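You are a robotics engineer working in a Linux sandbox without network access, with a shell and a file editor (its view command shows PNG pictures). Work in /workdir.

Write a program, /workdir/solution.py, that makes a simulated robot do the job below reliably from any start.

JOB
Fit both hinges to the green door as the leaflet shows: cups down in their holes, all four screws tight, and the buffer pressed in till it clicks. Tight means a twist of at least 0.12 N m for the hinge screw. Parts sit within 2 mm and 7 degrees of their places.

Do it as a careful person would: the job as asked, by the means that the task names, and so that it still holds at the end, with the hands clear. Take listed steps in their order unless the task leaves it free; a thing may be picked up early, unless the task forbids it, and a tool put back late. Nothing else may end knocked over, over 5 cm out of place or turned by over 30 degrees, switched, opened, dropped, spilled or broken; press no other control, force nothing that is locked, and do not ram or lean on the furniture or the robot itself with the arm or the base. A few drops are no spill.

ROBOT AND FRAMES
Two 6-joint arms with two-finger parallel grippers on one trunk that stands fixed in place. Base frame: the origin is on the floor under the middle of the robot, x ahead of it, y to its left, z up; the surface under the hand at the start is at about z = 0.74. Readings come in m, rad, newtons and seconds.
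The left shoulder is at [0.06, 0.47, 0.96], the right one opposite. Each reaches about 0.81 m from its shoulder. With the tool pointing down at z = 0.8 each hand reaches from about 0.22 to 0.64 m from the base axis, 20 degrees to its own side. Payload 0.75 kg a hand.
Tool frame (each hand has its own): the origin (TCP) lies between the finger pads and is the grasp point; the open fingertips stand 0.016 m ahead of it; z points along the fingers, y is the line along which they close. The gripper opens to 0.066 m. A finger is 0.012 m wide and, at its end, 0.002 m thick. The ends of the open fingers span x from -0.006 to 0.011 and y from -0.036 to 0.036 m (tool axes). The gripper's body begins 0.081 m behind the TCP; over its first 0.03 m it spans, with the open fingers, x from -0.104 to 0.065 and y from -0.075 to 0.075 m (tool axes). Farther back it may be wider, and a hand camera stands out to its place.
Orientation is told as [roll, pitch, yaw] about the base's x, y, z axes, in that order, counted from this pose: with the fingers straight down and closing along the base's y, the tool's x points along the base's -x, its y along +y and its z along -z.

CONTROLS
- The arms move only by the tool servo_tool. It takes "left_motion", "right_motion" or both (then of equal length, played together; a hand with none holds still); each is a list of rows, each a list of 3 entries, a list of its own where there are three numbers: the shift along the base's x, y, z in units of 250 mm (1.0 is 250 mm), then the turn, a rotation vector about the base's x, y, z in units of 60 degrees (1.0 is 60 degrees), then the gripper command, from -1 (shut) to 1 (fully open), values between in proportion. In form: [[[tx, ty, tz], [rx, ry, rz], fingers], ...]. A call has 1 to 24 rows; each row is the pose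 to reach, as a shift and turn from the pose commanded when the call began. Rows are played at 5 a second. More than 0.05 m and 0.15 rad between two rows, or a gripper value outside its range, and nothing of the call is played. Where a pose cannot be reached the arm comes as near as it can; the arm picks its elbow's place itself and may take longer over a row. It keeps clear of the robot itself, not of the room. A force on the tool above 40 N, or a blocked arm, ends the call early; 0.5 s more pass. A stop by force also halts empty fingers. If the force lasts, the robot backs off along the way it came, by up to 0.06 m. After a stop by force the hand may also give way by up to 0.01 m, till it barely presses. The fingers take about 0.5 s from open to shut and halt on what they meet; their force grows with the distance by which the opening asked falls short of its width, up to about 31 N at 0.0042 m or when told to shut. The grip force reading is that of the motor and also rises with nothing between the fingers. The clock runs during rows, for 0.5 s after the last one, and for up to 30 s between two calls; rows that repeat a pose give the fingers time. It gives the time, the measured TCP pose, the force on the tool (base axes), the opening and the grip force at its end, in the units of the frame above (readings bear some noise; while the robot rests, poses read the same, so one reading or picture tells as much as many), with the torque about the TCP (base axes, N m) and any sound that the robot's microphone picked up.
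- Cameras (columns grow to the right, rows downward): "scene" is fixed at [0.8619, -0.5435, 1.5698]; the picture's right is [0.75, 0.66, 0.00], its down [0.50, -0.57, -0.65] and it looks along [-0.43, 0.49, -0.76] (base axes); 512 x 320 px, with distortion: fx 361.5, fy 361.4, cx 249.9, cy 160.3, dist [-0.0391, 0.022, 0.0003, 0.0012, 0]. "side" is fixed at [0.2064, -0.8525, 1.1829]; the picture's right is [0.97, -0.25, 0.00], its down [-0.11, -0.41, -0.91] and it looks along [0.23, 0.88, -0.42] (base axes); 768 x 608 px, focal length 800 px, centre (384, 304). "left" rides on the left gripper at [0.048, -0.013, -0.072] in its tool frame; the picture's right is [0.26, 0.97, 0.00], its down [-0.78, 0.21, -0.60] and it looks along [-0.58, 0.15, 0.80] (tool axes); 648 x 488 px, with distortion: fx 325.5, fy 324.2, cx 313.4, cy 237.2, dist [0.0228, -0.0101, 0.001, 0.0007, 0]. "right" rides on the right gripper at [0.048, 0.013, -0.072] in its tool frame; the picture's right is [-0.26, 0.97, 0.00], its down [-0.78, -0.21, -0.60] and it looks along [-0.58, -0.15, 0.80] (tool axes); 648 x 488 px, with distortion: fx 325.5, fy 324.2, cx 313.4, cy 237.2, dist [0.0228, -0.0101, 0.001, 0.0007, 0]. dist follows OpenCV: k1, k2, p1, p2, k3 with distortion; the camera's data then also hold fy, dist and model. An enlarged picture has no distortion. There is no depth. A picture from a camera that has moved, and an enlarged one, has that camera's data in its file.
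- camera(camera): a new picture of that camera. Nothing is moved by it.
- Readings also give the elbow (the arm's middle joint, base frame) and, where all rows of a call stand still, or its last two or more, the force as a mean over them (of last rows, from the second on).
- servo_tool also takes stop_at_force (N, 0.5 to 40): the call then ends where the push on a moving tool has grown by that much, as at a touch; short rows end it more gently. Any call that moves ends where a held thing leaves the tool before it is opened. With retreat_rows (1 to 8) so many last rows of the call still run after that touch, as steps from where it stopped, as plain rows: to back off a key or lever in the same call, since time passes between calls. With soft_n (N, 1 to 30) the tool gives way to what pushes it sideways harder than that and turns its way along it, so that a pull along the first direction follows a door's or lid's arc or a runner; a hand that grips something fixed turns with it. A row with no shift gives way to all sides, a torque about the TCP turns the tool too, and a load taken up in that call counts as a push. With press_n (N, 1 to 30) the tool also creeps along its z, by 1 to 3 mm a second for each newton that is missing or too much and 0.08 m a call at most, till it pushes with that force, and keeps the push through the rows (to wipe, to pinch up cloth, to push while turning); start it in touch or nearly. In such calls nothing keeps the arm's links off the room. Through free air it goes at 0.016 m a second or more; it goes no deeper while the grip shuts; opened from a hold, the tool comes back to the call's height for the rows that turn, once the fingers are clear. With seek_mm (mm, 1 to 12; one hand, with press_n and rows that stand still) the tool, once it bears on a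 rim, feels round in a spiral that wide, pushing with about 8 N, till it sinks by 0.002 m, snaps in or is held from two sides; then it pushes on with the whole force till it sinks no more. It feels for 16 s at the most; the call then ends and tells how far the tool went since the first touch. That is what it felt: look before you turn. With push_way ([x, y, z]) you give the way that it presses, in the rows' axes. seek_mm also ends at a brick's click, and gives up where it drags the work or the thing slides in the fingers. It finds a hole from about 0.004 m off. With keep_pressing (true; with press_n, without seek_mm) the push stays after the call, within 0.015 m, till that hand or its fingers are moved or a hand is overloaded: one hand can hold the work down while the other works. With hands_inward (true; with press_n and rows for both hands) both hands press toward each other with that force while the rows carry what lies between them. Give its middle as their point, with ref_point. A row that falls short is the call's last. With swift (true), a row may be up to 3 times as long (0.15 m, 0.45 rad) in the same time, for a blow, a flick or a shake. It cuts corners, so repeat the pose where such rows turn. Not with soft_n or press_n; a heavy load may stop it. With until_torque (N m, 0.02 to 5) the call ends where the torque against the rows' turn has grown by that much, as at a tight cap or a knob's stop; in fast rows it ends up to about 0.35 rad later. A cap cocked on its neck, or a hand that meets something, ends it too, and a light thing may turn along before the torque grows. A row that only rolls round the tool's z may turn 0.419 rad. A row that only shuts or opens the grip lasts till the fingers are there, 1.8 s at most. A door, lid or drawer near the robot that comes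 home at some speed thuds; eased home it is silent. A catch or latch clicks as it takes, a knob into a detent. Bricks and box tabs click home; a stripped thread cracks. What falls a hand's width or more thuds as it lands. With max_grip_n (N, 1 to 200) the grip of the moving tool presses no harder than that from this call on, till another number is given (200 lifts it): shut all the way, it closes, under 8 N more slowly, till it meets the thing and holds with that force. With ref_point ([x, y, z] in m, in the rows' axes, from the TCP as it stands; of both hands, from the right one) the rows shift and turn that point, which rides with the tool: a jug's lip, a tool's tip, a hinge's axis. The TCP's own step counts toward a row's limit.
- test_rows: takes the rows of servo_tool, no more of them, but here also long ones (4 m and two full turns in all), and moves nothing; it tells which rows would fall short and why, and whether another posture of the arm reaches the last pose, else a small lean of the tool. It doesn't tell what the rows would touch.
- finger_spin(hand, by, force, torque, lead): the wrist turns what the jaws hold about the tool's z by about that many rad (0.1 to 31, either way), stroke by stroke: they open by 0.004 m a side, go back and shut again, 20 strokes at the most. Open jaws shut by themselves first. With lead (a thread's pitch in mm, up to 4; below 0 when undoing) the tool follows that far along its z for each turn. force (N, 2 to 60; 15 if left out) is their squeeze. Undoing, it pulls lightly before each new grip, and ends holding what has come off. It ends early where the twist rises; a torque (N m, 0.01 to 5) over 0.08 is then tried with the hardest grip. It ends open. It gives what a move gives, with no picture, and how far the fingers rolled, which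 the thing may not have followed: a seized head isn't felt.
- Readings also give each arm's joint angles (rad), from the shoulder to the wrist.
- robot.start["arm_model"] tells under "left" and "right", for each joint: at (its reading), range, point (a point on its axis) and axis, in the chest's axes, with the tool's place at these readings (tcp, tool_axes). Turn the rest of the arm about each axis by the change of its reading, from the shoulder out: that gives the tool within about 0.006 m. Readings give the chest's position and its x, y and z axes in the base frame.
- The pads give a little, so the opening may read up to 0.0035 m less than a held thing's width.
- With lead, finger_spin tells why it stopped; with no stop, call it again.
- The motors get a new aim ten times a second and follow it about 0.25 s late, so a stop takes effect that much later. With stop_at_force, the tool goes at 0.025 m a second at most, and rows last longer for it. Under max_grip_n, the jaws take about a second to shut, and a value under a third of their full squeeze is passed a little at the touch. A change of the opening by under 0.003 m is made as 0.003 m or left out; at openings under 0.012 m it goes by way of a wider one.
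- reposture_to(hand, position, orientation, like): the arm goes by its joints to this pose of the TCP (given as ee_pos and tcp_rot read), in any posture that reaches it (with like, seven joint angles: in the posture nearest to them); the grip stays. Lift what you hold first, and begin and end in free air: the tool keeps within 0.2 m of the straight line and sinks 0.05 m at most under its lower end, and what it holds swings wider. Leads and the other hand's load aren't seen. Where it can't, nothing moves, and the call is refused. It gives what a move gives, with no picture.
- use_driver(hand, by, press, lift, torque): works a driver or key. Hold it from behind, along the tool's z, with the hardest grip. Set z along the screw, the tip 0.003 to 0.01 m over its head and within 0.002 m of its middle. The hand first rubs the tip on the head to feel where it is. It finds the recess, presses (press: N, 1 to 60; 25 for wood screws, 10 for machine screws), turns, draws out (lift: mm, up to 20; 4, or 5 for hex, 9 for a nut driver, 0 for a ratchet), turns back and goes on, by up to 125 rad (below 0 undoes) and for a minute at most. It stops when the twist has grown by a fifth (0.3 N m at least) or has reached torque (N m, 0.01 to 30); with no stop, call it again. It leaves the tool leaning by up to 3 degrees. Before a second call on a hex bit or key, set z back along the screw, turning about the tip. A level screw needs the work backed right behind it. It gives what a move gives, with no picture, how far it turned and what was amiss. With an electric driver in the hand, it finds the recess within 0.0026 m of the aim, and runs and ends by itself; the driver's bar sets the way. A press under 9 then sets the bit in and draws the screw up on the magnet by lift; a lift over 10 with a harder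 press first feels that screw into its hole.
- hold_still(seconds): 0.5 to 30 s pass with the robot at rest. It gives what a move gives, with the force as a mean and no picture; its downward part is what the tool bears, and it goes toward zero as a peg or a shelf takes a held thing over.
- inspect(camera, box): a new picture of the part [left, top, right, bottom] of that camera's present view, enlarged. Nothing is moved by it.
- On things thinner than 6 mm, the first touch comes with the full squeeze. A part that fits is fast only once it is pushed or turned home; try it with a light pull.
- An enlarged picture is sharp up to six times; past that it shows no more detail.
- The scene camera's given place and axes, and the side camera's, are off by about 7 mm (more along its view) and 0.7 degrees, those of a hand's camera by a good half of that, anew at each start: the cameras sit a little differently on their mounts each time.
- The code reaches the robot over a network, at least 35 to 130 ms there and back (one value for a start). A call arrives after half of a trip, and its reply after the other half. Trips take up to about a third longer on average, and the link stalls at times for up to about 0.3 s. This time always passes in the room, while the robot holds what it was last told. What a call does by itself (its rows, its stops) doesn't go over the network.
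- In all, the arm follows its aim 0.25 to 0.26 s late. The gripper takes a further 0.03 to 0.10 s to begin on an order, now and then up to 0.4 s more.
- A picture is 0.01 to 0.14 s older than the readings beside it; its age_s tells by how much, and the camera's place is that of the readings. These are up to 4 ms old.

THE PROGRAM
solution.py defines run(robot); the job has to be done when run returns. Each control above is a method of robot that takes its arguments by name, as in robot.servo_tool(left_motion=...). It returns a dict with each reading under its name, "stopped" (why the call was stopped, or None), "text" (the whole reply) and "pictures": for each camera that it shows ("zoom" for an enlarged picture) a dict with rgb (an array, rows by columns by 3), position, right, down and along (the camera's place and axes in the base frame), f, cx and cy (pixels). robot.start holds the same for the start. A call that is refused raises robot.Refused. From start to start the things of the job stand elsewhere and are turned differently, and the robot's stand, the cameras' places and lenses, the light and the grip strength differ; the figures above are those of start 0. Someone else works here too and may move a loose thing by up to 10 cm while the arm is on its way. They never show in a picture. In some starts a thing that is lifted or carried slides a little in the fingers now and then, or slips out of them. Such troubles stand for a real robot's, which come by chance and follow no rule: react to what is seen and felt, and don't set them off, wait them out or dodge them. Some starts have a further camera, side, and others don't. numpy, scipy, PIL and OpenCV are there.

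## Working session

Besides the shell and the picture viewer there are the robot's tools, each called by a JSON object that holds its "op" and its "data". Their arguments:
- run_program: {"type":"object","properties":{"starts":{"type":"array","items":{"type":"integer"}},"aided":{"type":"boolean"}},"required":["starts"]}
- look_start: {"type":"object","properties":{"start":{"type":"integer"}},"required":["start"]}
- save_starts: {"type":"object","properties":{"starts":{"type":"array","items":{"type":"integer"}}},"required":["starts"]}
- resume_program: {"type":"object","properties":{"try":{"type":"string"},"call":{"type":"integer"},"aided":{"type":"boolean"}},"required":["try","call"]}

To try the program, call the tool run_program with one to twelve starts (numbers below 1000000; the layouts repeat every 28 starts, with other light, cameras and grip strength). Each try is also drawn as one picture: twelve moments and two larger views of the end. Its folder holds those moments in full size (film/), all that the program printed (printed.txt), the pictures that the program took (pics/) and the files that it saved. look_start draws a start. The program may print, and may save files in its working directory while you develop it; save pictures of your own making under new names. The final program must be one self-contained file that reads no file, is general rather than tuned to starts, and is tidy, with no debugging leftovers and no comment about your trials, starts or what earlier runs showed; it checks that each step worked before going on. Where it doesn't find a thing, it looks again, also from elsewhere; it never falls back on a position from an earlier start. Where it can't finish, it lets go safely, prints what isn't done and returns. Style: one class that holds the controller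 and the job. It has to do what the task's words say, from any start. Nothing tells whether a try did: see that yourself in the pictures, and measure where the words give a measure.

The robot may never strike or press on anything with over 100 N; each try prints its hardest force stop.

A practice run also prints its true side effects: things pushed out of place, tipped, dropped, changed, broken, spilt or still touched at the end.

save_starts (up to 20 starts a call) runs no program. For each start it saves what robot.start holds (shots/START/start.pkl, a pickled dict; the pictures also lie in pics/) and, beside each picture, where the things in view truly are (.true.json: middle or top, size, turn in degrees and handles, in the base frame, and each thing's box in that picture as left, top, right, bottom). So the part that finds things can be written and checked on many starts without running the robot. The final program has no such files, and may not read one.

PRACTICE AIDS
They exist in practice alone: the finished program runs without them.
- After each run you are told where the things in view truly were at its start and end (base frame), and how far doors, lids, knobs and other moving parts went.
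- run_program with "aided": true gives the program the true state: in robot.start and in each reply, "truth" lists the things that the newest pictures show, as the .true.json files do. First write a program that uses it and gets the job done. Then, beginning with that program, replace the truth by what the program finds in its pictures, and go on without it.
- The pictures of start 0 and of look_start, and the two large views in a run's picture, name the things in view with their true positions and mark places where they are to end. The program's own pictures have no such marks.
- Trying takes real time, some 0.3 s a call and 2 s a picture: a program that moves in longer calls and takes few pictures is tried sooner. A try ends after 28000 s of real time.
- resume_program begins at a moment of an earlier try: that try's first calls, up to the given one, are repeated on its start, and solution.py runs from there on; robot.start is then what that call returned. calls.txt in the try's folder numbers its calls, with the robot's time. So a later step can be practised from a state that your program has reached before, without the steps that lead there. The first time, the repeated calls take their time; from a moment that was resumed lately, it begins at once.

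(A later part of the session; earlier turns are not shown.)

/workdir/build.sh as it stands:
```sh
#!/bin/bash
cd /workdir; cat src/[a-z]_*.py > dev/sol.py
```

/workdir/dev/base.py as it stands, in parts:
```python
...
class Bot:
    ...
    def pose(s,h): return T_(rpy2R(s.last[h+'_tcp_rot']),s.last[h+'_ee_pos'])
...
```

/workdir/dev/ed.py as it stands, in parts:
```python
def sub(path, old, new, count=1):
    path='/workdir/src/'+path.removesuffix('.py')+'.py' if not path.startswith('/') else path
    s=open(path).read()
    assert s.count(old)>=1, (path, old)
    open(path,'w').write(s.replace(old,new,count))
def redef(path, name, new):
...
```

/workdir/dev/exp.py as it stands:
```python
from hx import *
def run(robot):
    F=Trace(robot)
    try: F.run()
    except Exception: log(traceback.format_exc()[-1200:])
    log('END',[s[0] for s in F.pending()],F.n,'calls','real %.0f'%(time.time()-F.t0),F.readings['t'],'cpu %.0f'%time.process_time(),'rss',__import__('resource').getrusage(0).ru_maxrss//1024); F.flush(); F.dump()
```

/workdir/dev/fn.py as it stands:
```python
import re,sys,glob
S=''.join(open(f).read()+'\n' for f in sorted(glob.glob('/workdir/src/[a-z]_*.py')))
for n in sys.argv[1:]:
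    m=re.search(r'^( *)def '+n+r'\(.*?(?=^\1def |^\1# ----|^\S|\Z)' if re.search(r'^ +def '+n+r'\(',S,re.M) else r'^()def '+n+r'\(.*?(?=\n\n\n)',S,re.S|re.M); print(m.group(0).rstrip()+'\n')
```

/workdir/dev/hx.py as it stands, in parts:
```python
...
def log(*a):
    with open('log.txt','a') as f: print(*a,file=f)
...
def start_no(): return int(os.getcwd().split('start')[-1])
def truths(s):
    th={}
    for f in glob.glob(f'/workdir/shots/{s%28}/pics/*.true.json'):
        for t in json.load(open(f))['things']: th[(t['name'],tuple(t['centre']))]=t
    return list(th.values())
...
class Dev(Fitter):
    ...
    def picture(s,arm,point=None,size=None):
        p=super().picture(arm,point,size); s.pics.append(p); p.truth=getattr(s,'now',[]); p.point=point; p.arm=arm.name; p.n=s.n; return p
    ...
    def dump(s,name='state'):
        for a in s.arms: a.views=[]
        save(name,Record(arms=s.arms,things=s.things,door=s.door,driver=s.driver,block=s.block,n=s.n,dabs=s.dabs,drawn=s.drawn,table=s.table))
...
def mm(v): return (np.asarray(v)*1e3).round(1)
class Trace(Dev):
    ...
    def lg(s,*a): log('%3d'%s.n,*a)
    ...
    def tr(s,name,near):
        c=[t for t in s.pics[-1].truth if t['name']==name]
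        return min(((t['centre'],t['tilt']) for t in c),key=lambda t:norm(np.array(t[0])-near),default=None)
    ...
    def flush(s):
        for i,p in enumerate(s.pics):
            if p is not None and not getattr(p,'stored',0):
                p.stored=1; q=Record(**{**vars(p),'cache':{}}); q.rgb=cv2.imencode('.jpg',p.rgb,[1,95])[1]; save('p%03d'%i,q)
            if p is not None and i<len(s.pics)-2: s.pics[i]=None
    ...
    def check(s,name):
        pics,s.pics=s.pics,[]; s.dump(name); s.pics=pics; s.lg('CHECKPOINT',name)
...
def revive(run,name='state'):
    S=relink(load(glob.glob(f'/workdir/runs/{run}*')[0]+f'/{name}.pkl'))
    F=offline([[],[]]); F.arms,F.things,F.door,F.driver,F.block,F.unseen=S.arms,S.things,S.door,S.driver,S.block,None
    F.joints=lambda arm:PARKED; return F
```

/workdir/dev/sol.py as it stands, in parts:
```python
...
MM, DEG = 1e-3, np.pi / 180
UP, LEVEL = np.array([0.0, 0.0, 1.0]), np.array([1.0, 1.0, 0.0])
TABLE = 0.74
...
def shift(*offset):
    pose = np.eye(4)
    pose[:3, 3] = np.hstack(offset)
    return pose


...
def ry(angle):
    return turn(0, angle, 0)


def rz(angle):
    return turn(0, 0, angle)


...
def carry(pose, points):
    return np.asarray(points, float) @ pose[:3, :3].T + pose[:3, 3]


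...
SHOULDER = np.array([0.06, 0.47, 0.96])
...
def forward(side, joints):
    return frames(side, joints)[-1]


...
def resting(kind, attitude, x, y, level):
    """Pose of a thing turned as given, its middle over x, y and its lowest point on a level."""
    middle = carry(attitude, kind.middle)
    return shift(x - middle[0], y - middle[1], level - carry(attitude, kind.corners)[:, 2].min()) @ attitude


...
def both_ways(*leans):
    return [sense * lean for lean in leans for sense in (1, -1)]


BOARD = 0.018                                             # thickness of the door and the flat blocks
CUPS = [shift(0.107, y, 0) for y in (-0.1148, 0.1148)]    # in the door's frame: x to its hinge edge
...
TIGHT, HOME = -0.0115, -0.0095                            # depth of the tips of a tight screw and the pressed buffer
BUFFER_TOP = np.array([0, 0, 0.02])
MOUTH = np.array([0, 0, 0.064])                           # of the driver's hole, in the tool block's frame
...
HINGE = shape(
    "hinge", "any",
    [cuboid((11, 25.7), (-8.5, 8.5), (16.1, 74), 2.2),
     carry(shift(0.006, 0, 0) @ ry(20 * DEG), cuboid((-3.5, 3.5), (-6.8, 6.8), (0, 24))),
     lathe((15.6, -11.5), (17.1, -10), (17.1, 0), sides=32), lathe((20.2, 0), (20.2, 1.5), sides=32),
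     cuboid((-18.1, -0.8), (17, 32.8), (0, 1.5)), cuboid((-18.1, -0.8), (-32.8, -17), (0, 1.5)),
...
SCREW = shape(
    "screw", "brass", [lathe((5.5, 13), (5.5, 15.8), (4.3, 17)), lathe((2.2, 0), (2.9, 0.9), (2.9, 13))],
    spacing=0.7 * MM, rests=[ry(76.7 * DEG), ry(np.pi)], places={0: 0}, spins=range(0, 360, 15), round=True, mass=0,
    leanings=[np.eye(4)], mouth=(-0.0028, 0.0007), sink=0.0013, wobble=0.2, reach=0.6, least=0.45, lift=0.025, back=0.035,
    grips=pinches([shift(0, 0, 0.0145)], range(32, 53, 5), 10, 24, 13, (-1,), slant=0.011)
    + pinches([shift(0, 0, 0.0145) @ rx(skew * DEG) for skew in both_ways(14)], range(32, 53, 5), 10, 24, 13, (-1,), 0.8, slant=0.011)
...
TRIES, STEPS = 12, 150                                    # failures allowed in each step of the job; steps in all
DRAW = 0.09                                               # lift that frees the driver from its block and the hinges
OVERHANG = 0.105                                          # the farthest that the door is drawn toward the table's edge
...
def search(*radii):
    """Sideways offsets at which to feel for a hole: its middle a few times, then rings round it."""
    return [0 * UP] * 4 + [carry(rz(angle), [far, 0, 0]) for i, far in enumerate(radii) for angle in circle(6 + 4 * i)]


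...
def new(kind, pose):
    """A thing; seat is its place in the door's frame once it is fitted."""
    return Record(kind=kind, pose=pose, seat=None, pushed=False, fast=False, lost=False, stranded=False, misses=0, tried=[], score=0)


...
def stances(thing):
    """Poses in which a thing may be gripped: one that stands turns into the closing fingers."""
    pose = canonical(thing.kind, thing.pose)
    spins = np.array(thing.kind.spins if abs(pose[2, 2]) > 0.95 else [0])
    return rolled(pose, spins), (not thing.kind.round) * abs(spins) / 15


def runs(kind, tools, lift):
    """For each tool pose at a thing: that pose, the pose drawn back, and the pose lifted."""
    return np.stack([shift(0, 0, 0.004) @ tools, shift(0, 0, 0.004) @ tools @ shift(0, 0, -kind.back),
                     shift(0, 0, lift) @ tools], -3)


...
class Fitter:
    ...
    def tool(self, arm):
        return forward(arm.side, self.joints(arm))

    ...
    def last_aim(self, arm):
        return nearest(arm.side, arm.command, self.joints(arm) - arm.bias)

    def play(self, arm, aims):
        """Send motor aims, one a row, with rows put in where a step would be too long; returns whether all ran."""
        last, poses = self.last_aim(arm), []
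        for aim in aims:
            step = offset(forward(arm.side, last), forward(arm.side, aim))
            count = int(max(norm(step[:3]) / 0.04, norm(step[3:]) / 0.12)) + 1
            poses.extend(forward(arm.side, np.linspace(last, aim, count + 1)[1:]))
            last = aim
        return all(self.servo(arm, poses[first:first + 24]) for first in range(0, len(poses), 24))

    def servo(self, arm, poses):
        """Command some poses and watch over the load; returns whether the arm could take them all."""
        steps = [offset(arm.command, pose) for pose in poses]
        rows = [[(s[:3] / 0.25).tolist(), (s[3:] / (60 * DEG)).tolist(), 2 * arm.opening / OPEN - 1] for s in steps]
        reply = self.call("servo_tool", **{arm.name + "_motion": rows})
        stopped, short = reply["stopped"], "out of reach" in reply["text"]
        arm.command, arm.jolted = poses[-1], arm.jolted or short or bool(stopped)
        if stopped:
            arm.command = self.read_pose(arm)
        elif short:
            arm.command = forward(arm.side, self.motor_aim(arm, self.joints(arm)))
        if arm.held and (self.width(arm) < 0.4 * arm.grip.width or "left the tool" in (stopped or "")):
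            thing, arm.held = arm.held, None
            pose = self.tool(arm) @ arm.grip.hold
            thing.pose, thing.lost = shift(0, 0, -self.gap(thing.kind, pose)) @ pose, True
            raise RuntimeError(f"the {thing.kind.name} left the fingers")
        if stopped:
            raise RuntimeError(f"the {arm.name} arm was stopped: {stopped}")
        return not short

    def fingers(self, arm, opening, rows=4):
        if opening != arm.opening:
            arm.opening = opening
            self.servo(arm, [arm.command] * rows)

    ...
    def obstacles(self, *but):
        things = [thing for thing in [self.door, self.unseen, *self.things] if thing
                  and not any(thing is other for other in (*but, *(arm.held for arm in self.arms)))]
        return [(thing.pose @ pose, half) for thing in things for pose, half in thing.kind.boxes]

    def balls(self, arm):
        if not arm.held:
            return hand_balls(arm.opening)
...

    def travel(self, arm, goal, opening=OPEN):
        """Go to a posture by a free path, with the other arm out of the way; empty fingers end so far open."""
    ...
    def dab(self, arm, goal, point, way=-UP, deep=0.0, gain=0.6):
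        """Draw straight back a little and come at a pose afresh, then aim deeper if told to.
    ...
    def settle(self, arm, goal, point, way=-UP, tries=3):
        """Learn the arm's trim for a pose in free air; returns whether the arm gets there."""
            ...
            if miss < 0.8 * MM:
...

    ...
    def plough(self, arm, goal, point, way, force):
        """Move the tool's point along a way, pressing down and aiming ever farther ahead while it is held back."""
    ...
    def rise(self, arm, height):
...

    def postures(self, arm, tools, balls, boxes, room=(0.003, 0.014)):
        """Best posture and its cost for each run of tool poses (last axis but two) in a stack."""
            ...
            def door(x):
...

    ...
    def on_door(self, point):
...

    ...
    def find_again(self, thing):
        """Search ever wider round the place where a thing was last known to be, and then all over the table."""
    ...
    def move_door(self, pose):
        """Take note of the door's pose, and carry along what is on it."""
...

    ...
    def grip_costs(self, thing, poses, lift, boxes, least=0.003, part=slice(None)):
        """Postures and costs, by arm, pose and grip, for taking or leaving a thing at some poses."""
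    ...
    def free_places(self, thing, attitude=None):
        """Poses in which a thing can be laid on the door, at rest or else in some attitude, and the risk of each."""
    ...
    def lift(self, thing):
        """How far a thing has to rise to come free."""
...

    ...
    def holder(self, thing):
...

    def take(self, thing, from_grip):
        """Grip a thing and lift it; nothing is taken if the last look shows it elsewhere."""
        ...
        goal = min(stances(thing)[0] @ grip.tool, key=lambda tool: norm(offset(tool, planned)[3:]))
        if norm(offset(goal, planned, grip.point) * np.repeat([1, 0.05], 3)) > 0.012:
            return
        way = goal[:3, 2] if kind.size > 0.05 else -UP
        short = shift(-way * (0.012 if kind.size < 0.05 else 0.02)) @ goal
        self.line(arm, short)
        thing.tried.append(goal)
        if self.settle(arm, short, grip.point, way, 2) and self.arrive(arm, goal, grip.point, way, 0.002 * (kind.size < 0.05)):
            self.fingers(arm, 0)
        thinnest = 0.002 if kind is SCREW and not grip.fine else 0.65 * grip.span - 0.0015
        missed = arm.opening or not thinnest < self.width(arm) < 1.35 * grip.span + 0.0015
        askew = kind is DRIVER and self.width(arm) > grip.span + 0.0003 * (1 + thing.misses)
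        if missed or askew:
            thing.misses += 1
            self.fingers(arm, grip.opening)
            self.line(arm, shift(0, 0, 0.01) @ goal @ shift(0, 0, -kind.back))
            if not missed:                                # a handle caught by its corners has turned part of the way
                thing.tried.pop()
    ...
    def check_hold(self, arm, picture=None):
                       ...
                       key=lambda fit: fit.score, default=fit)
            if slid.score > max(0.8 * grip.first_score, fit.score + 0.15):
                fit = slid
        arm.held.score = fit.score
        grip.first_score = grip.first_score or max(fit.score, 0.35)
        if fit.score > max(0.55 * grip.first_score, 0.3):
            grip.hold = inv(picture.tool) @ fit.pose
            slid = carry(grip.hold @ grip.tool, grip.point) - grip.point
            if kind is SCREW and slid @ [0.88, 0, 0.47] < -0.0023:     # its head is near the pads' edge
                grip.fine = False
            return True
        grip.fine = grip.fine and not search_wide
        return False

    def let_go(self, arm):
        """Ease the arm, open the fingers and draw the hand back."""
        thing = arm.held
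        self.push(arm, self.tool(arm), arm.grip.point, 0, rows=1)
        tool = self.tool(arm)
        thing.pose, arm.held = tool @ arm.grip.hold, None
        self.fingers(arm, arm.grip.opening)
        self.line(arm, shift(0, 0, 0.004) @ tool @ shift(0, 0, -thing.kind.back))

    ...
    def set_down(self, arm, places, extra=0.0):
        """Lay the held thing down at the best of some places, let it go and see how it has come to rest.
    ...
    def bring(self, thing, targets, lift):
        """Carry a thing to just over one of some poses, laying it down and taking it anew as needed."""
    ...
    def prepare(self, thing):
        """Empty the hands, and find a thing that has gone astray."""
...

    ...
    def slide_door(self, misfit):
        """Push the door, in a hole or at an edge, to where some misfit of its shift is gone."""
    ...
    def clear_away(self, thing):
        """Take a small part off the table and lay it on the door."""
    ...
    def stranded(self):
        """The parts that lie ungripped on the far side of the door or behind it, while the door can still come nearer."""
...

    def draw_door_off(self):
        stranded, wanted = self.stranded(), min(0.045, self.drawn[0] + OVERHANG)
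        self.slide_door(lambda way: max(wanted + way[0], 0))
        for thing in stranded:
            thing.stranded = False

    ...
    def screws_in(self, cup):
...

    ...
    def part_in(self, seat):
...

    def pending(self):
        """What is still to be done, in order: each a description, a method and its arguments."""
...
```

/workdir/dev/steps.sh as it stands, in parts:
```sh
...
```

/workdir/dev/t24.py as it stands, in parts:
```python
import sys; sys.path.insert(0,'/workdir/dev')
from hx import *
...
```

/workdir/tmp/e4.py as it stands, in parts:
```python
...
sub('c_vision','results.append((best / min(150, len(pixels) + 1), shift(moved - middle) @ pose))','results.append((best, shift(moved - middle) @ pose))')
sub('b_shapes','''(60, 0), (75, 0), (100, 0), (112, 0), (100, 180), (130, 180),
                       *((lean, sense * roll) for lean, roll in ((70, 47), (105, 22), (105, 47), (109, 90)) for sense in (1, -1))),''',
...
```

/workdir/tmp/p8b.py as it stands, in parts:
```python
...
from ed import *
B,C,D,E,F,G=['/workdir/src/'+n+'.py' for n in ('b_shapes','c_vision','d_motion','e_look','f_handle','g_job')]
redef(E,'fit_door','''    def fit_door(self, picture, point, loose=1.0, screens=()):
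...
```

```bash
cd /workdir; cat dev/ed.py; cat > tmp/e1.py <<'EOF'
import sys; sys.path.insert(0,'/workdir/dev')
from ed import *
redef('d_motion','play','''    def play(self, arm, aims):
        """Send motor aims, one a row, with rows put in where a step would be too long; returns whether all ran."""
        last, poses = self.last_aim(arm), []
        for aim in aims:
            for count in range(2, 99):
                part = forward(arm.side, np.linspace(last, aim, count))
                if all(norm(step[:3]) < 0.04 and norm(step[3:]) < 0.12 for step in map(offset, part, part[1:])):
                    break
            poses.extend(part[1:])
            last = aim
        return all(self.servo(arm, poses[first:first + 24]) for first in range(0, len(poses), 24))
''')
sub('d_motion','def servo(self, arm, poses):','def servo(self, arm, poses, **options):')
sub('d_motion','''**{arm.name + "_motion": rows})''','''**{arm.name + "_motion": rows}, **options)''')
redef('d_motion','fingers','''    def fingers(self, arm, opening, force=FIRMLY):
        if opening != arm.opening:
            arm.opening = opening
            self.servo(arm, [arm.command] * 4, max_grip_n=force)

    def ease_grip(self, arm):
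        """Hold a small thing only lightly from now on, lest it shoot off if it is squeezed out."""
        self.servo(arm, [arm.command], max_grip_n=LIGHTLY)
''')
sub('b_shapes','DRAW = 0.09 ','FIRMLY, LIGHTLY = 200, 6                                  # limits of the grip\'s force\nDRAW = 0.09 ')
sub('f_handle','''            self.fingers(arm, 0)
        thinnest''','''            self.fingers(arm, 0, LIGHTLY if kind.round and not grip.fine else FIRMLY)
        thinnest''')
sub('f_handle','''            if kind is SCREW and slid @ [0.88, 0, 0.47] < -0.0023:     # its head is near the pads' edge
                grip.fine = False
''','''            if kind is SCREW and grip.fine and slid @ [0.88, 0, 0.47] < -0.0023:     # its head is near the pads' edge
                grip.fine = False
                self.ease_grip(arm)
''')
sub('f_handle','''        thing = arm.held
        for _ in range(3):
            choices''','''        thing = arm.held
        if thing.kind.round:
            self.ease_grip(arm)
        for _ in range(3):
            choices''')
redef('g_job','stranded','''    def graspable(self, thing, far, removed, least):
        """Whether some grip would get at a thing with the door drawn so much nearer and some parts out of it."""
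        here = self.door.pose
        self.move_door(shift(-far, 0, 0) @ here)
        cost = self.grip_costs(thing, stances(thing)[0], self.lift(thing), self.obstacles(thing, *removed), least)[1]
        self.move_door(here)
        return np.isfinite(cost).any()
''')
redef('g_job','draw_door_off','''    def make_room(self, thing):
        """Get at a part by the door's far edge: draw the door nearer or, failing that, take a hinge out again."""
        draws = [min(far, self.drawn[0] + OVERHANG) for far in (0.045, 0.09) if far < self.drawn[0] + OVERHANG + 0.03]
        fitted = [[part for part in (*self.screws_in(cup), self.part_in(cup)) if part] for cup in CUPS]
        remedies = [(far, []) for far in (0, *draws)]
        remedies += [(far, parts) for far in (0, *draws) for parts in fitted if parts and not any(part.fast for part in parts)]
        far, parts = next((remedy for least in (0.003, -0.003) for remedy in remedies if self.graspable(thing, *remedy, least)), (0, []))
        thing.stranded = far > 0
        if far:
            self.slide_door(lambda way: max(draws[0] + way[0], 0))
        elif parts:
            for part in (*parts, thing):
                self.clear_away(part, -np.sign(parts[-1].pose[1, 3] - self.door.pose[1, 3]) if part is not thing else 0)
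''')
EOF
grep -n 'rows=\|self.fingers(' src/*.py | grep fingers
```

```text
def sub(path, old, new, count=1):
    path='/workdir/src/'+path.removesuffix('.py')+'.py' if not path.startswith('/') else path
    s=open(path).read()
    assert s.count(old)>=1, (path, old)
    open(path,'w').write(s.replace(old,new,count))
def redef(path, name, new):
    "replace a method or function (by name) with new text"
    import re
    path=path if path.startswith('/') else '/workdir/src/'+path.removesuffix('.py')+'.py'; L=open(path).read().split('\n')
    i=next(k for k,l in enumerate(L) if re.match(r'\s*def '+name+r'\(',l)); ind=len(L[i])-len(L[i].lstrip())
    j=i+1
    while j<len(L) and (not L[j].strip() or len(L[j])-len(L[j].lstrip())>ind): j+=1
    while not L[j-1].strip(): j-=1
    open(path,'w').write('\n'.join(L[:i]+(new.strip('\n').split('\n') if new.strip() else [])+L[j+(not new.strip()):]))
src/d_motion.py:96:    def fingers(self, arm, opening, rows=4):
src/d_motion.py:133:            self.fingers(arm, opening)
src/d_motion.py:148:                return self.fingers(arm, arm.opening if arm.held else opening)
src/f_handle.py:98:            self.fingers(arm, 0)
src/f_handle.py:104:            self.fingers(arm, grip.opening)
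src/f_handle.py:181:        self.fingers(arm, arm.grip.opening)
```

```bash
cd /workdir; python - <<'EOF'
s=open('tmp/e1.py').read()
s=s[:s.index("redef('g_job','stranded'")]
s+='''
redef('g_job','stranded',"""    def graspable(self, thing, far, removed, least):
        \\"\\"\\"Whether some grip would get at a thing with the door drawn so much nearer and some parts out of it.\\"\\"\\"
        here = self.door.pose
        self.move_door(shift(-far, 0, 0) @ here)
        cost = self.grip_costs(thing, stances(thing)[0], self.lift(thing), self.obstacles(thing, *removed), least)[1]
        self.move_door(here)
        return np.isfinite(cost).any()
""")
redef('g_job','draw_door_off',"""    def make_room(self, thing):
        \\"\\"\\"Get at a part by the door's far edge: draw the door nearer or, failing that, take a hinge out again.\\"\\"\\"
        spare = self.drawn[0] + OVERHANG
        draws = [min(far, spare) for far in (0.045, 0.09) if far < spare + 0.03]
        fitted = [[part for part in (*self.screws_in(cup), self.part_in(cup)) if part] for cup in CUPS]
        loose = [parts for parts in fitted if parts and not any(part.fast for part in parts)]
        remedies = [(far, []) for far in draws] + [(far, parts) for far in (0, *draws) for parts in loose]
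        far, parts = next((remedy for least in (0.003, -0.003) for remedy in remedies
                           if self.graspable(thing, *remedy, least)), (0, []))
        if far:
            self.slide_door(lambda way: max(draws[0] + way[0], 0))
        elif parts:
            for part in (*parts, thing):
                self.clear_away(part)
        thing.stranded = far > 0 and not self.graspable(thing, 0, [], 0.003)
""")
sub('g_job',"""        if work and self.stranded():
            work.insert(0, ("draw the door nearer to get at a part", self.draw_door_off))
""","""        for thing in self.things:
            x, y, _ = carry(inv(self.door.pose), thing.pose[:3, 3])
            if work and thing.stranded and x > 0.05 and abs(y) < 0.25:
                work.insert(0, (f"get at a {thing.kind.name} by the door's far edge", self.make_room, thing))
""")
sub('g_job','self.stow_driver, self.draw_door_off, self.push_door_back','self.stow_driver, self.make_room, self.push_door_back')
sub('g_job','"""Take a small part off the table and lay it on the door."""','"""Take a small part from where it is and lay it on a free place of the door."""')
sub('g_job',"stays in the door's way","stays in the way")
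sub('f_handle',"""        try:
            self.set_down(arm, *self.free_places(arm.held))
""","""        places, risk = self.free_places(arm.held)
        side = sum(np.sign(thing.pose[1, 3]) for thing in self.things if thing.stranded)     # leave the way to it free
        try:
            self.set_down(arm, places, risk + 15 * side * places[:, 1, 3])
""")
'''
open('tmp/e1.py','w').write(s)
EOF
python tmp/e1.py && ./build.sh && cat > dev/t30.py <<'EOF'
"remedies for a screw behind the door"
import sys; sys.path.insert(0,'/workdir/dev')
from hx import *
F=revive(sys.argv[1]); F.drawn=np.zeros(3)
F.move_door(shift(0.505,0.0,TABLE+BOARD))
t=[t for t in F.things if t.kind is SCREW and t.seat is None][0]
for o in F.things:
    o.fast=False
    if o.kind is SCREW and o.seat is not None: o.pose=F.door.pose@o.seat
fitted = [[part for part in (*F.screws_in(cup), F.part_in(cup)) if part] for cup in CUPS]
print([[p.kind.name for p in f] for f in fitted])
xs=np.arange(.645,.75,.015)
print('    ',' '.join('%3d'%(x*1e3) for x in xs))
for y in np.arange(0,.2,.02):
    row=[]
    for x in xs:
        t.pose=resting(SCREW,rz(F.rng.uniform(0,6.3))@SCREW.rests[0],x,y,TABLE); t0=time.time()
        rem=[(0,[]),(.045,[]),(.09,[])]+[(far,fitted[1]) for far in (0,.045,.09)]
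        r=next(('ABCDEF'[i] if least>0 else 'abcdef'[i] for least in (.003,-.003) for i,r in enumerate(rem) if F.graspable(t,*r,least)),'.')
        row.append(r)
    print('%4d'%(y*1e3),' '.join('%3s'%r for r in row),'%.1f'%(time.time()-t0))
EOF
python dev/t30.py 065_start233
```

```text
[['screw', 'hinge'], ['screw', 'screw', 'hinge']]
     645 660 675 690 705 720 735
   0   .   .   .   .   .   .   . 0.0
  20   .   .   .   .   .   .   . 0.0
  40   f   .   .   .   .   .   . 0.0
  60   e   .   .   .   .   .   . 0.0
  80   E   E   F   .   .   .   . 0.0
 100   C   E   f   c   .   .   . 0.0
 120   E   C   C   F   .   .   . 0.0
 140   B   C   C   C   .   .   . 0.0
 160   B   B   B   A   B   .   . 0.0
 180   B   B   B   A   B   C   . 0.0
```

```bash
cd /workdir; cat > dev/t31.py <<'EOF'
"reach of the hinge as a hoe"
import sys; sys.path.insert(0,'/workdir/dev')
from hx import *
F=revive('065_start233'); F.drawn=np.zeros(3)
F.move_door(shift(0.505-float(sys.argv[1]),0.0,TABLE+BOARD))
t=[t for t in F.things if t.kind is SCREW and t.seat is None][0]
for o in F.things:
    if o.kind is SCREW and o.seat is not None: o.pose=F.door.pose@o.seat
fitted = [[part for part in (*F.screws_in(cup), F.part_in(cup)) if part] for cup in CUPS]
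h=fitted[1][-1]; boxes=F.obstacles(t,*fitted[1])
fine=np.array([g.fine for g in HINGE.grips])
cur=F.grip_costs(h,h.pose[None],HINGE.lift,boxes)[1][0,0]
BL=np.array([-.0202,0,0])
for x,y in ((.645,0),(.66,0),(.68,0),(.652,.033),(.69,.04),(.725,.045),(.75,.045),(.78,.045),(.76,.12),(.78,.15)):
    m=np.array([x,y,TABLE]); away=(m-SHOULDER)*LEVEL; d=norm(away); away/=d
    P=[];N=[]
    for sw in both_ways(0,15,30)[1:]:
        for tilt in (50,60,70,80,90):
            A=rz(np.arctan2(away[1],away[0])+sw*DEG)@ry(-tilt*DEG)@shift(-BL)
            P.append(shift(m+.016*away-UP*carry(A,HINGE.corners)[:,2].min())@A); N.append((sw,tilt))
    P=np.array(P)
    c=F.grip_costs(h,P,.03,boxes)[1][0]; c[:,~fine]=np.inf
    e=F.grip_costs(h,shift(-.06*away)@P,.03,boxes)[1][0]
    out='%.3f %.3f d %.3f'%(x,y,d)
    for nm,cc in (('start',c),('both',c+e),('direct',c+e+cur)):
        p,g=np.unravel_index(cc.argmin(),cc.shape); T=P[p]@HINGE.grips[g].tool
        out+=' | %s %.1f %s pitch %.0f end %.1f'%(nm,cc.min(),N[p],np.arcsin(-T[2,2])/DEG,e[p,g]) if np.isfinite(cc.min()) else ' | none'
    print(out)
EOF
python dev/t31.py .09; python dev/t31.py .045; python dev/fn.py hand_balls inverse shortfall
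```

```text
0.645 0.000 d 0.750 | start 1.0 (0, 90) pitch 45 end inf | both 1.6 (0, 50) pitch 15 end 0.3 | direct 2.0 (0, 50) pitch 15 end 0.3
0.660 0.000 d 0.762 | start 1.3 (0, 90) pitch 45 end inf | both 2.2 (-15, 80) pitch 25 end 0.7 | direct 2.8 (0, 50) pitch 15 end 0.4
0.680 0.000 d 0.778 | start 2.0 (-15, 90) pitch 35 end 1.0 | both 3.1 (-15, 90) pitch 35 end 1.0 | none
0.652 0.033 d 0.736 | start 0.7 (-15, 90) pitch 45 end 0.9 | both 1.1 (0, 50) pitch 15 end 0.3 | direct 1.4 (0, 50) pitch 15 end 0.3
0.690 0.040 d 0.763 | start 1.1 (0, 70) pitch 15 end inf | both 2.2 (0, 60) pitch 15 end 0.7 | direct 2.8 (0, 60) pitch 15 end 0.7
0.725 0.045 d 0.789 | none | none | none
0.750 0.045 d 0.810 | none | none | none
0.780 0.045 d 0.836 | none | none | none
0.760 0.120 d 0.783 | none | none | none
0.780 0.150 d 0.788 | none | none | none
0.645 0.000 d 0.750 | start 1.0 (0, 90) pitch 45 end inf | both 1.7 (0, 50) pitch 15 end 0.3 | direct 2.5 (0, 50) pitch 15 end 0.3
0.660 0.000 d 0.762 | start 1.3 (0, 90) pitch 45 end inf | both 2.3 (-15, 70) pitch 25 end 0.5 | direct 3.2 (0, 50) pitch 15 end 0.4
0.680 0.000 d 0.778 | start 2.0 (-15, 90) pitch 35 end 1.0 | both 3.1 (-15, 90) pitch 35 end 1.0 | none
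0.652 0.033 d 0.736 | start 0.7 (-15, 90) pitch 45 end 0.9 | both 1.1 (0, 50) pitch 15 end 0.3 | direct 1.9 (0, 50) pitch 15 end 0.3
0.690 0.040 d 0.763 | start 1.3 (0, 90) pitch 45 end inf | both 2.4 (-15, 70) pitch 25 end 0.5 | direct 3.3 (0, 50) pitch 15 end 0.4
0.725 0.045 d 0.789 | none | none | none
0.750 0.045 d 0.810 | none | none | none
0.780 0.045 d 0.836 | none | none | none
0.760 0.120 d 0.783 | none | none | none
0.780 0.150 d 0.788 | none | none | none
def hand_balls(opening):
    """Spheres (x, y, z, radius) in the tool frame that cover the fingers, gripper and camera."""
    balls = [[tip + (root - tip) * f, s * (opening / 2 + 0.001 + 0.016 * f), 0.015 - 0.069 * f, 0.0002 + 0.0145 * f]
             for s in (1, -1) for tip, root in ((-0.001, -0.02), (0.008, 0.021))
             for f in (0, 0.07, 0.15, 0.25, 0.38, 0.52, 0.68, 0.85, 1)]
    balls += [[x, s * (opening / 2 + 0.017), -0.069, 0.019] for x in (-0.01, 0.01) for s in (1, -1)]
    balls += [[x, y, -0.09, 0.023] for x in (-0.007, 0.007) for y in np.linspace(-0.064, 0.064, 8)]
    balls += [[0.052, y, -0.086, 0.021] for y in (-0.013, 0.013)]
    balls += [[x, y, z, 0.024] for x, z in ((-0.098, -0.117), (-0.076, -0.128), (-0.052, -0.128))
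              for y in (-0.01, 0.01)]
    return np.array(balls + [[-0.008, 0, -0.118, 0.035], [0, 0, -0.155, 0.037], [0, 0, -0.195, 0.039]])

def inverse(side, tools):
    """Both wrist postures for a stack of tool poses, and how awkward each one is."""
    x, y, z = np.moveaxis(tools[..., :3, 3] - HAND * tools[..., :3, 2] - SHOULDER * [1, side, 1], -1, 0)
    upper, waist = norm(ELBOW), np.arctan2(y, x)
    bend = np.arccos(np.clip((x * x + y * y + z * z - upper ** 2 - FOREARM ** 2) / (2 * upper * FOREARM), -1, 1))
    lift = np.arctan2(np.hypot(x, y), z) - np.arctan2(FOREARM * np.sin(bend), upper + FOREARM * np.cos(bend))
    c, s, cp, sp = np.cos(waist), np.sin(waist), np.cos(lift + bend), np.sin(lift + bend)
    forearm = np.stack([c * cp, s * cp, -sp, -s, c, 0 * c, c * sp, s * sp, cp], -1).reshape(x.shape + (3, 3))
    m = forearm @ tools[..., :3, :3]
    joints = np.array([np.stack([waist, lift - ELBOW_SET, bend + ELBOW_SET,
                                 np.arctan2(k * m[..., 1, 2], k * m[..., 0, 2]),
                                 k * np.arccos(np.clip(m[..., 2, 2], -1, 1)),
                                 np.arctan2(k * m[..., 2, 1], -k * m[..., 2, 0])], -1)
                       for k in (1, -1)]) * senses(side)
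    room = (np.minimum(joints - LOWEST, HIGHEST - joints) + [0, 0.1, 1, 0, 0, 0]).min(-1)
    strain = (shortfall(bend, 1.0, 0.4) * 2 + shortfall(np.pi - bend, 0.9, 0.5)
              + shortfall(room, 0.4, 0.14) + shortfall(abs(joints[..., 4]), 0.5, 0.22))
    return joints, strain

def shortfall(value, easy, least):
    """Cost that is zero above easy, one at least and infinite below it."""
    return np.where(value < least, np.inf, (np.maximum(easy - value, 0) / (easy - least)) ** 2)
```

```bash
cd /workdir; cat > tmp/e2.py <<'EOF'
import sys; sys.path.insert(0,'/workdir/dev')
from ed import *
redef('g_job','graspable','''    def reachable(self, thing, far, removed, gripped, least):
        """Whether a grip, or a gripped hinge, gets at a thing with the door drawn so much nearer and some parts gone."""
        here = self.door.pose
        self.move_door(shift(-far, 0, 0) @ here)
        poses = stances(thing)[0] if gripped is thing else behind(thing)
        cost = self.grip_costs(gripped, poses, self.lift(gripped), self.obstacles(thing, *removed), least)[1]
        self.move_door(here)
        return np.isfinite(cost).any()
''')
redef('g_job','make_room','''    def make_room(self, thing):
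        """Get at a part by the door's far edge: draw the door nearer, take a hinge out, or even hoe with that hinge."""
        spare = self.drawn[0] + OVERHANG
        draws = [0] + [min(far, spare) for far in (0.045, 0.09) if far < spare + 0.03]
        groups = [[*filter(None, [] if hinge.seat is None else self.screws_in(hinge.seat)), hinge]
                  for hinge in self.things if hinge.kind is HINGE and hinge is not thing]
        groups = [parts for parts in groups if not any(part.fast for part in parts)]
        remedies = [(far, [], thing) for far in draws[1:]] + [(far, parts, thing) for far in draws for parts in groups]
        if thing.kind.round and not self.on_door(carry(thing.pose, thing.kind.middle)):
            remedies += [(draws[-1], parts, parts[-1]) for parts in sorted(groups, key=len)]
        far, parts, gripped = next((remedy for least in (0.003, -0.003) for remedy in remedies
                                    if self.reachable(thing, *remedy, least)), (0, [], thing))
        if far:
            self.slide_door(lambda way: max(draws[1] + way[0], 0))
        elif parts:
            for part in parts:
                self.hoe(thing, part) if part is gripped else self.clear_away(part)
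            self.clear_away(thing)
        thing.stranded = far > 0 and not self.reachable(thing, 0, [], thing, 0.003)

    def hoe(self, thing, hinge):
        """Draw a small part over the table toward the arm, with the edge of a hinge's flange."""
        self.prepare(thing)
        arm, pose = self.bring(hinge, lambda: behind(thing), HINGE.lift)
        goal, point = pose @ inv(arm.grip.hold), carry(arm.grip.hold, BLADE)
        ways = np.outer(np.arange(0, 0.1, 0.01), pose[:3, 2] * LEVEL / norm(pose[:2, 2]))
        tools = np.array([[shift(way + 0.008 * UP) @ goal] for way in ways])
        free = np.isfinite(self.postures(arm, tools, self.balls(arm), self.obstacles(thing))[1]).cumprod().sum()
        if free < 5:
            raise RuntimeError(f"there is no room to draw the {thing.kind.name} nearer")
        self.settle(arm, shift(0, 0, 0.016) @ goal, point, tries=2)
        thing.lost = True
        self.dab(arm, goal, point, deep=0.004)
        self.plough(arm, self.tool(arm), point, ways[free - 2], 1)
        thing.pose = shift(ways[free - 3]) @ thing.pose
        self.rise(arm, HINGE.lift)
''')
sub('b_shapes','BUFFER_TOP = ','BLADE = np.array([-0.0202, 0, 0])                         # the rim of a hinge\'s flange, opposite its arm\nBUFFER_TOP = ')
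sub('b_shapes','def runs(kind','''def behind(thing):
    """Poses in which a tilted hinge stands on the table just beyond a thing, as seen from the nearer shoulder."""
    x, y, _ = carry(thing.pose, thing.kind.middle)
    azimuth = np.arctan2(y - np.copysign(SHOULDER[1], y), x - SHOULDER[0])
    poses = [rz(azimuth + swing * DEG) @ shift(0.018, 0, 0) @ ry(-tilt * DEG) @ shift(-BLADE)
             for swing in (0, 15, -15) for tilt in (52, 60, 70)]
    return np.array([shift(x, y, TABLE - carry(pose, HINGE.corners)[:, 2].min()) @ pose for pose in poses])


def runs(kind''')
EOF
python tmp/e2.py && ./build.sh && python - <<'EOF'
s=open('/workdir/dev/t30.py').read()
s=s.replace("rem=[(0,[]),(.045,[]),(.09,[])]+[(far,fitted[1]) for far in (0,.045,.09)]","rem=[(0,[],t),(.045,[],t),(.09,[],t)]+[(far,fitted[1],t) for far in (0,.045,.09)]+[(.09,fitted[1],fitted[1][-1])]").replace("'ABCDEF'","'ABCDEFH'").replace("'abcdef'","'abcdefh'").replace('graspable','reachable').replace('.645,.75,','.645,.8,')
open('/workdir/dev/t30.py','w').write(s)
EOF
python dev/t30.py 065_start233; python dev/fn.py examine look_from_above confirm refine | head -120
```

```text
[['screw', 'hinge'], ['screw', 'screw', 'hinge']]
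     645 660 675 690 705 720 735 750 765 780 795
   0   H   H   H   .   .   .   .   .   .   .   . 0.0
  20   H   H   H   H   .   .   .   .   .   .   . 0.0
  40   H   H   H   H   H   .   .   .   .   .   . 0.1
  60   E   H   H   H   H   H   .   .   .   .   . 0.0
  80   E   H   H   H   H   H   .   .   .   .   . 0.0
 100   E   E   F   H   H   H   H   .   .   .   . 0.0
 120   C   C   C   H   H   H   H   H   .   .   . 0.1
 140   B   B   B   C   B   H   H   H   H   .   . 0.1
 160   B   B   B   C   B   H   H   H   H   .   . 0.1
 180   B   B   B   A   B   A   H   H   H   H   . 0.1
    def examine(self, arm, thing, point, picture=None, again=False):
        """Look closely round a point for a thing: as it was just seen, resting in a usual way or leaning on something."""
        kind, (score, pose) = thing.kind, (0, None)
        reach = 0.012 + kind.size / 4
        picture = picture or self.picture(arm, point, kind.size + 2 * reach)
        known = [carry(other.pose, kind.middle) for other in self.things if other.kind is kind and other is not thing]
        for group in (None, kind.rests, kind.leanings, kind.rests):
            poses = [thing.pose] * again if group is None else [
                resting(kind, rz(angle) @ attitude, *point[:2], self.level(point[:2], -kind.size / 9))
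                for attitude in group for angle in circle(36)]
            poses = [pose for pose in (sweep(picture, kind, poses, reach, 12) if poses and score < 0.6 else ())
                     if all(norm(carry(pose, kind.middle) - middle) > kind.size / 3 for middle in known)]
            if poses:
                score, pose = max((score, pose), self.best_fit(picture, thing, poses, 2.0), key=lambda fit: fit[0])
            if score > 0.3:
                point = carry(pose, kind.middle)
        if kind is BUFFER and pose is not None:           # corners of white paper look much like it
            paper = coloured(picture, "white") * (1 - coloured(picture, "green"))
            score *= sample(paper, project(picture, carry(pose, kind.middle) + lathe((18, 0)))).mean() < 0.35
        thing.score = score
        if score > kind.least:
            thing.pose = pose
        return score > kind.least

    def look_from_above(self, point, tilts=(10, 0, 25, 40, 55), closest=0.22, **options):
        """Bring the best placed camera over a point; returns its arm."""
        views = [(*self.viewpoint(arm, point, distance, tilts, **options), arm, extra)
                 for arm in self.arms if not arm.held for distance, extra in ((closest, 0), (closest + 0.08, 0.4), (0.42, 1))]
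        cost, joints, arm, _ = min(views, key=lambda view: view[0] + view[3] + 0.5 * view[2].parked)
        if not np.isfinite(cost):
            raise RuntimeError("a place cannot be seen from anywhere")
        self.travel(arm, joints)
        return arm

    def confirm(self, thing, sure=0.55):
        """Take a second look, from another side, at a thing that fitted only fairly."""
        middle = carry(thing.pose, thing.kind.middle)
        thing.lost = not self.on_table(middle) or thing.score < sure and not (
            self.examine(self.look_from_above(middle, (25, 10, 40), chance=1.0, but=thing), thing, middle, again=True)
            and norm(carry(thing.pose, thing.kind.middle) - middle) < 0.006 + thing.kind.size / 10)
        return not thing.lost

    def refine(self, picture, thing):
        """Correct a thing's pose from a picture; returns whether it is about where it was thought to be."""
        kind, pivot = thing.kind, shift(carry(thing.pose, thing.kind.middle))
        thing.score, pose = self.best_fit(picture, thing, [thing.pose])
        if thing.score < kind.least + 0.15:
            poses = [pivot @ rz(angle * DEG) @ inv(pivot) @ thing.pose for angle in both_ways(0, 8, 16)[1:]]
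            thing.score, pose = max((thing.score, pose), self.best_fit(picture, thing, sweep(picture, kind, poses, 0.01, 3)),
                                    key=lambda fit: fit[0])
        if thing.score > kind.least:
            thing.pose = pose
        return thing.score > kind.least
```

```bash
cd /workdir; python - <<'EOF'
import sys; sys.path.insert(0,'/workdir/dev')
from hx import *
for s in range(28):
    d=[t for t in truths(s) if t['name']=='wall unit door'][0]; print(s,d['centre'][:2],d['yaw'],end=' | ')
EOF
cat > dev/exp_drop.py <<'EOF'
from hx import *
DROPS=eval(open('/workdir/dev/drops.txt').read())
class T(Trace):
    dropped=False
    def fit_hinge(s,cup):
        if not s.dropped and start_no() in DROPS:
            s.dropped=True; x,y=DROPS[start_no()]; arm=s.arms[0 if y>0 else 1]
            x=max(x,s.door.pose[0,3]+.15)
            t=min((t for t in s.things if t.kind is SCREW),key=lambda t:abs(t.pose[1,3]-.3*arm.side))
            for _ in range(8):
                if s.holder(t): break
                s.prepare(t); s.take(t,np.array([[g.cost+(0 if a is arm else 50) for g in SCREW.grips] for a in s.arms]))
            arm=s.holder(t); y=abs(y)*arm.side
            az=np.arctan2(y-.47*arm.side,x-.06)
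            tools=np.array([[shift(x,y,z)@rz(az)@ry((90+p)*DEG)@rz(r*DEG)@shift(-arm.grip.point)] for z in (.752,.76,.77,.78,.79) for p in (15,20,25,30,35) for r in range(0,360,30)])
            q,c=s.postures(arm,tools,s.balls(arm),s.obstacles()); c=c+200*tools[:,0,2,3]
            s.lg('DROP',x,y,c.min(),mm(carry(tools[c.argmin(),0],arm.grip.point)))
            s.travel(arm,q[c.argmin(),0]); s.let_go(arm)
            t.pose=resting(SCREW,SCREW.rests[0],x,y,TABLE); t.lost=True; t.misses=2; t.tried=[]
            s.find_again(t); s.lg('DROPPED',mm(t.pose[:3,3])); t.misses=3
        super().fit_hinge(cup)
    def hoe(s,thing,hinge):
        s.lg('HOE',mm(thing.pose[:3,3])); s.check('prehoe'); super().hoe(thing,hinge); s.picture(s.holder(hinge)); s.lg('HOED',mm(thing.pose[:3,3]),s.tr('hinge screw',thing.pose[:3,3]),'pic',len(s.pics)-1)
    def clear_away(s,thing):
        s.lg('CLEAR',thing.kind.name,mm(thing.pose[:3,3])); super().clear_away(thing)
def run(robot):
    F=T(robot)
    try: F.run()
    except Exception: log(traceback.format_exc()[-1200:])
    log('END',[s[0] for s in F.pending()],F.n,'calls','real %.0f'%(time.time()-F.t0),F.readings['t'],'cpu %.0f'%time.process_time(),'rss',__import__('resource').getrusage(0).ru_maxrss//1024); F.flush(); F.dump()
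EOF
sed -i 's/draw the door nearer to get at a part/get at a screw by the door.s far edge/' dev/steps.sh; grep -n "def dump" -A3 dev/hx.py | cut -c1-200; grep -n 'stranded' dev/hx.py | cut -c1-100
```

```text
0 [0.555, 0.0] -90.0 | 1 [0.455, -0.1] -90.0 | 2 [0.505, 0.1] -90.0 | 3 [0.455, 0.1] -90.0 | 54:    def dump(s,name='state'):
55-        for a in s.arms: a.views=[]
56-        save(name,Record(arms=s.arms,things=s.things,door=s.door,driver=s.driver,block=s.block,n=s.n,dabs=s.dabs,drawn=s.drawn,table=s.table))
57-def relink(S):
59:    for t in S.things+[S.door]: t.kind=K[t.kind.name]; t.tried=[]; t.lost=getattr(t,'lost',False)Traceback (most recent call last):
  File "<stdin>", line 4, in <module>
IndexError: list index out of range
```

```bash
cd /workdir; python - <<'EOF'
import glob,re
D={}
for f in sorted(glob.glob('runs/0[4-6]*/log.txt')):
    s=int(f.split('start')[1].split('/')[0])%28
    m=re.search(r'door True [\d.]+ \[ *([-\d.]+) +([-\d.]+) *\]',open(f,errors='ignore').read())
    if m: D[s]=tuple(int(round(float(v)/5)*5) for v in m.groups())
print(sorted(D.items()))
EOF
```

```text
[(0, (535, -20)), (1, (455, -100)), (2, (480, 75)), (3, (445, 100)), (4, (500, 0)), (5, (505, 5)), (6, (505, -55)), (7, (450, 105)), (8, (540, -45)), (9, (505, 0)), (10, (460, 100)), (11, (500, 0)), (12, (505, 50)), (13, (510, -5)), (14, (505, 50)), (15, (505, 45)), (16, (500, 55)), (17, (500, 45)), (18, (505, 0)), (19, (540, 0)), (20, (470, -75)), (21, (505, 45)), (22, (475, -65)), (23, (505, 50)), (24, (505, 0)), (25, (555, -105)), (26, (510, 45)), (27, (500, 55))]
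```

```bash
cd /workdir; echo "{263:(.66,.02),265:(.67,.1),270:(.685,-.045)}" > dev/drops.txt; cp dev/exp_drop.py dev/exp.py; sed -i 's/getattr(s,.limit.,1300)/getattr(s,"limit",1100)/' dev/hx.py; ./build.sh; python -c "
import sys; sys.path.insert(0,'/workdir/dev'); import exp"; cat solution.py
```

```text
import sys; sys.path.insert(0,'/workdir/dev')
exec(open('/workdir/dev/exp.py').read())
```

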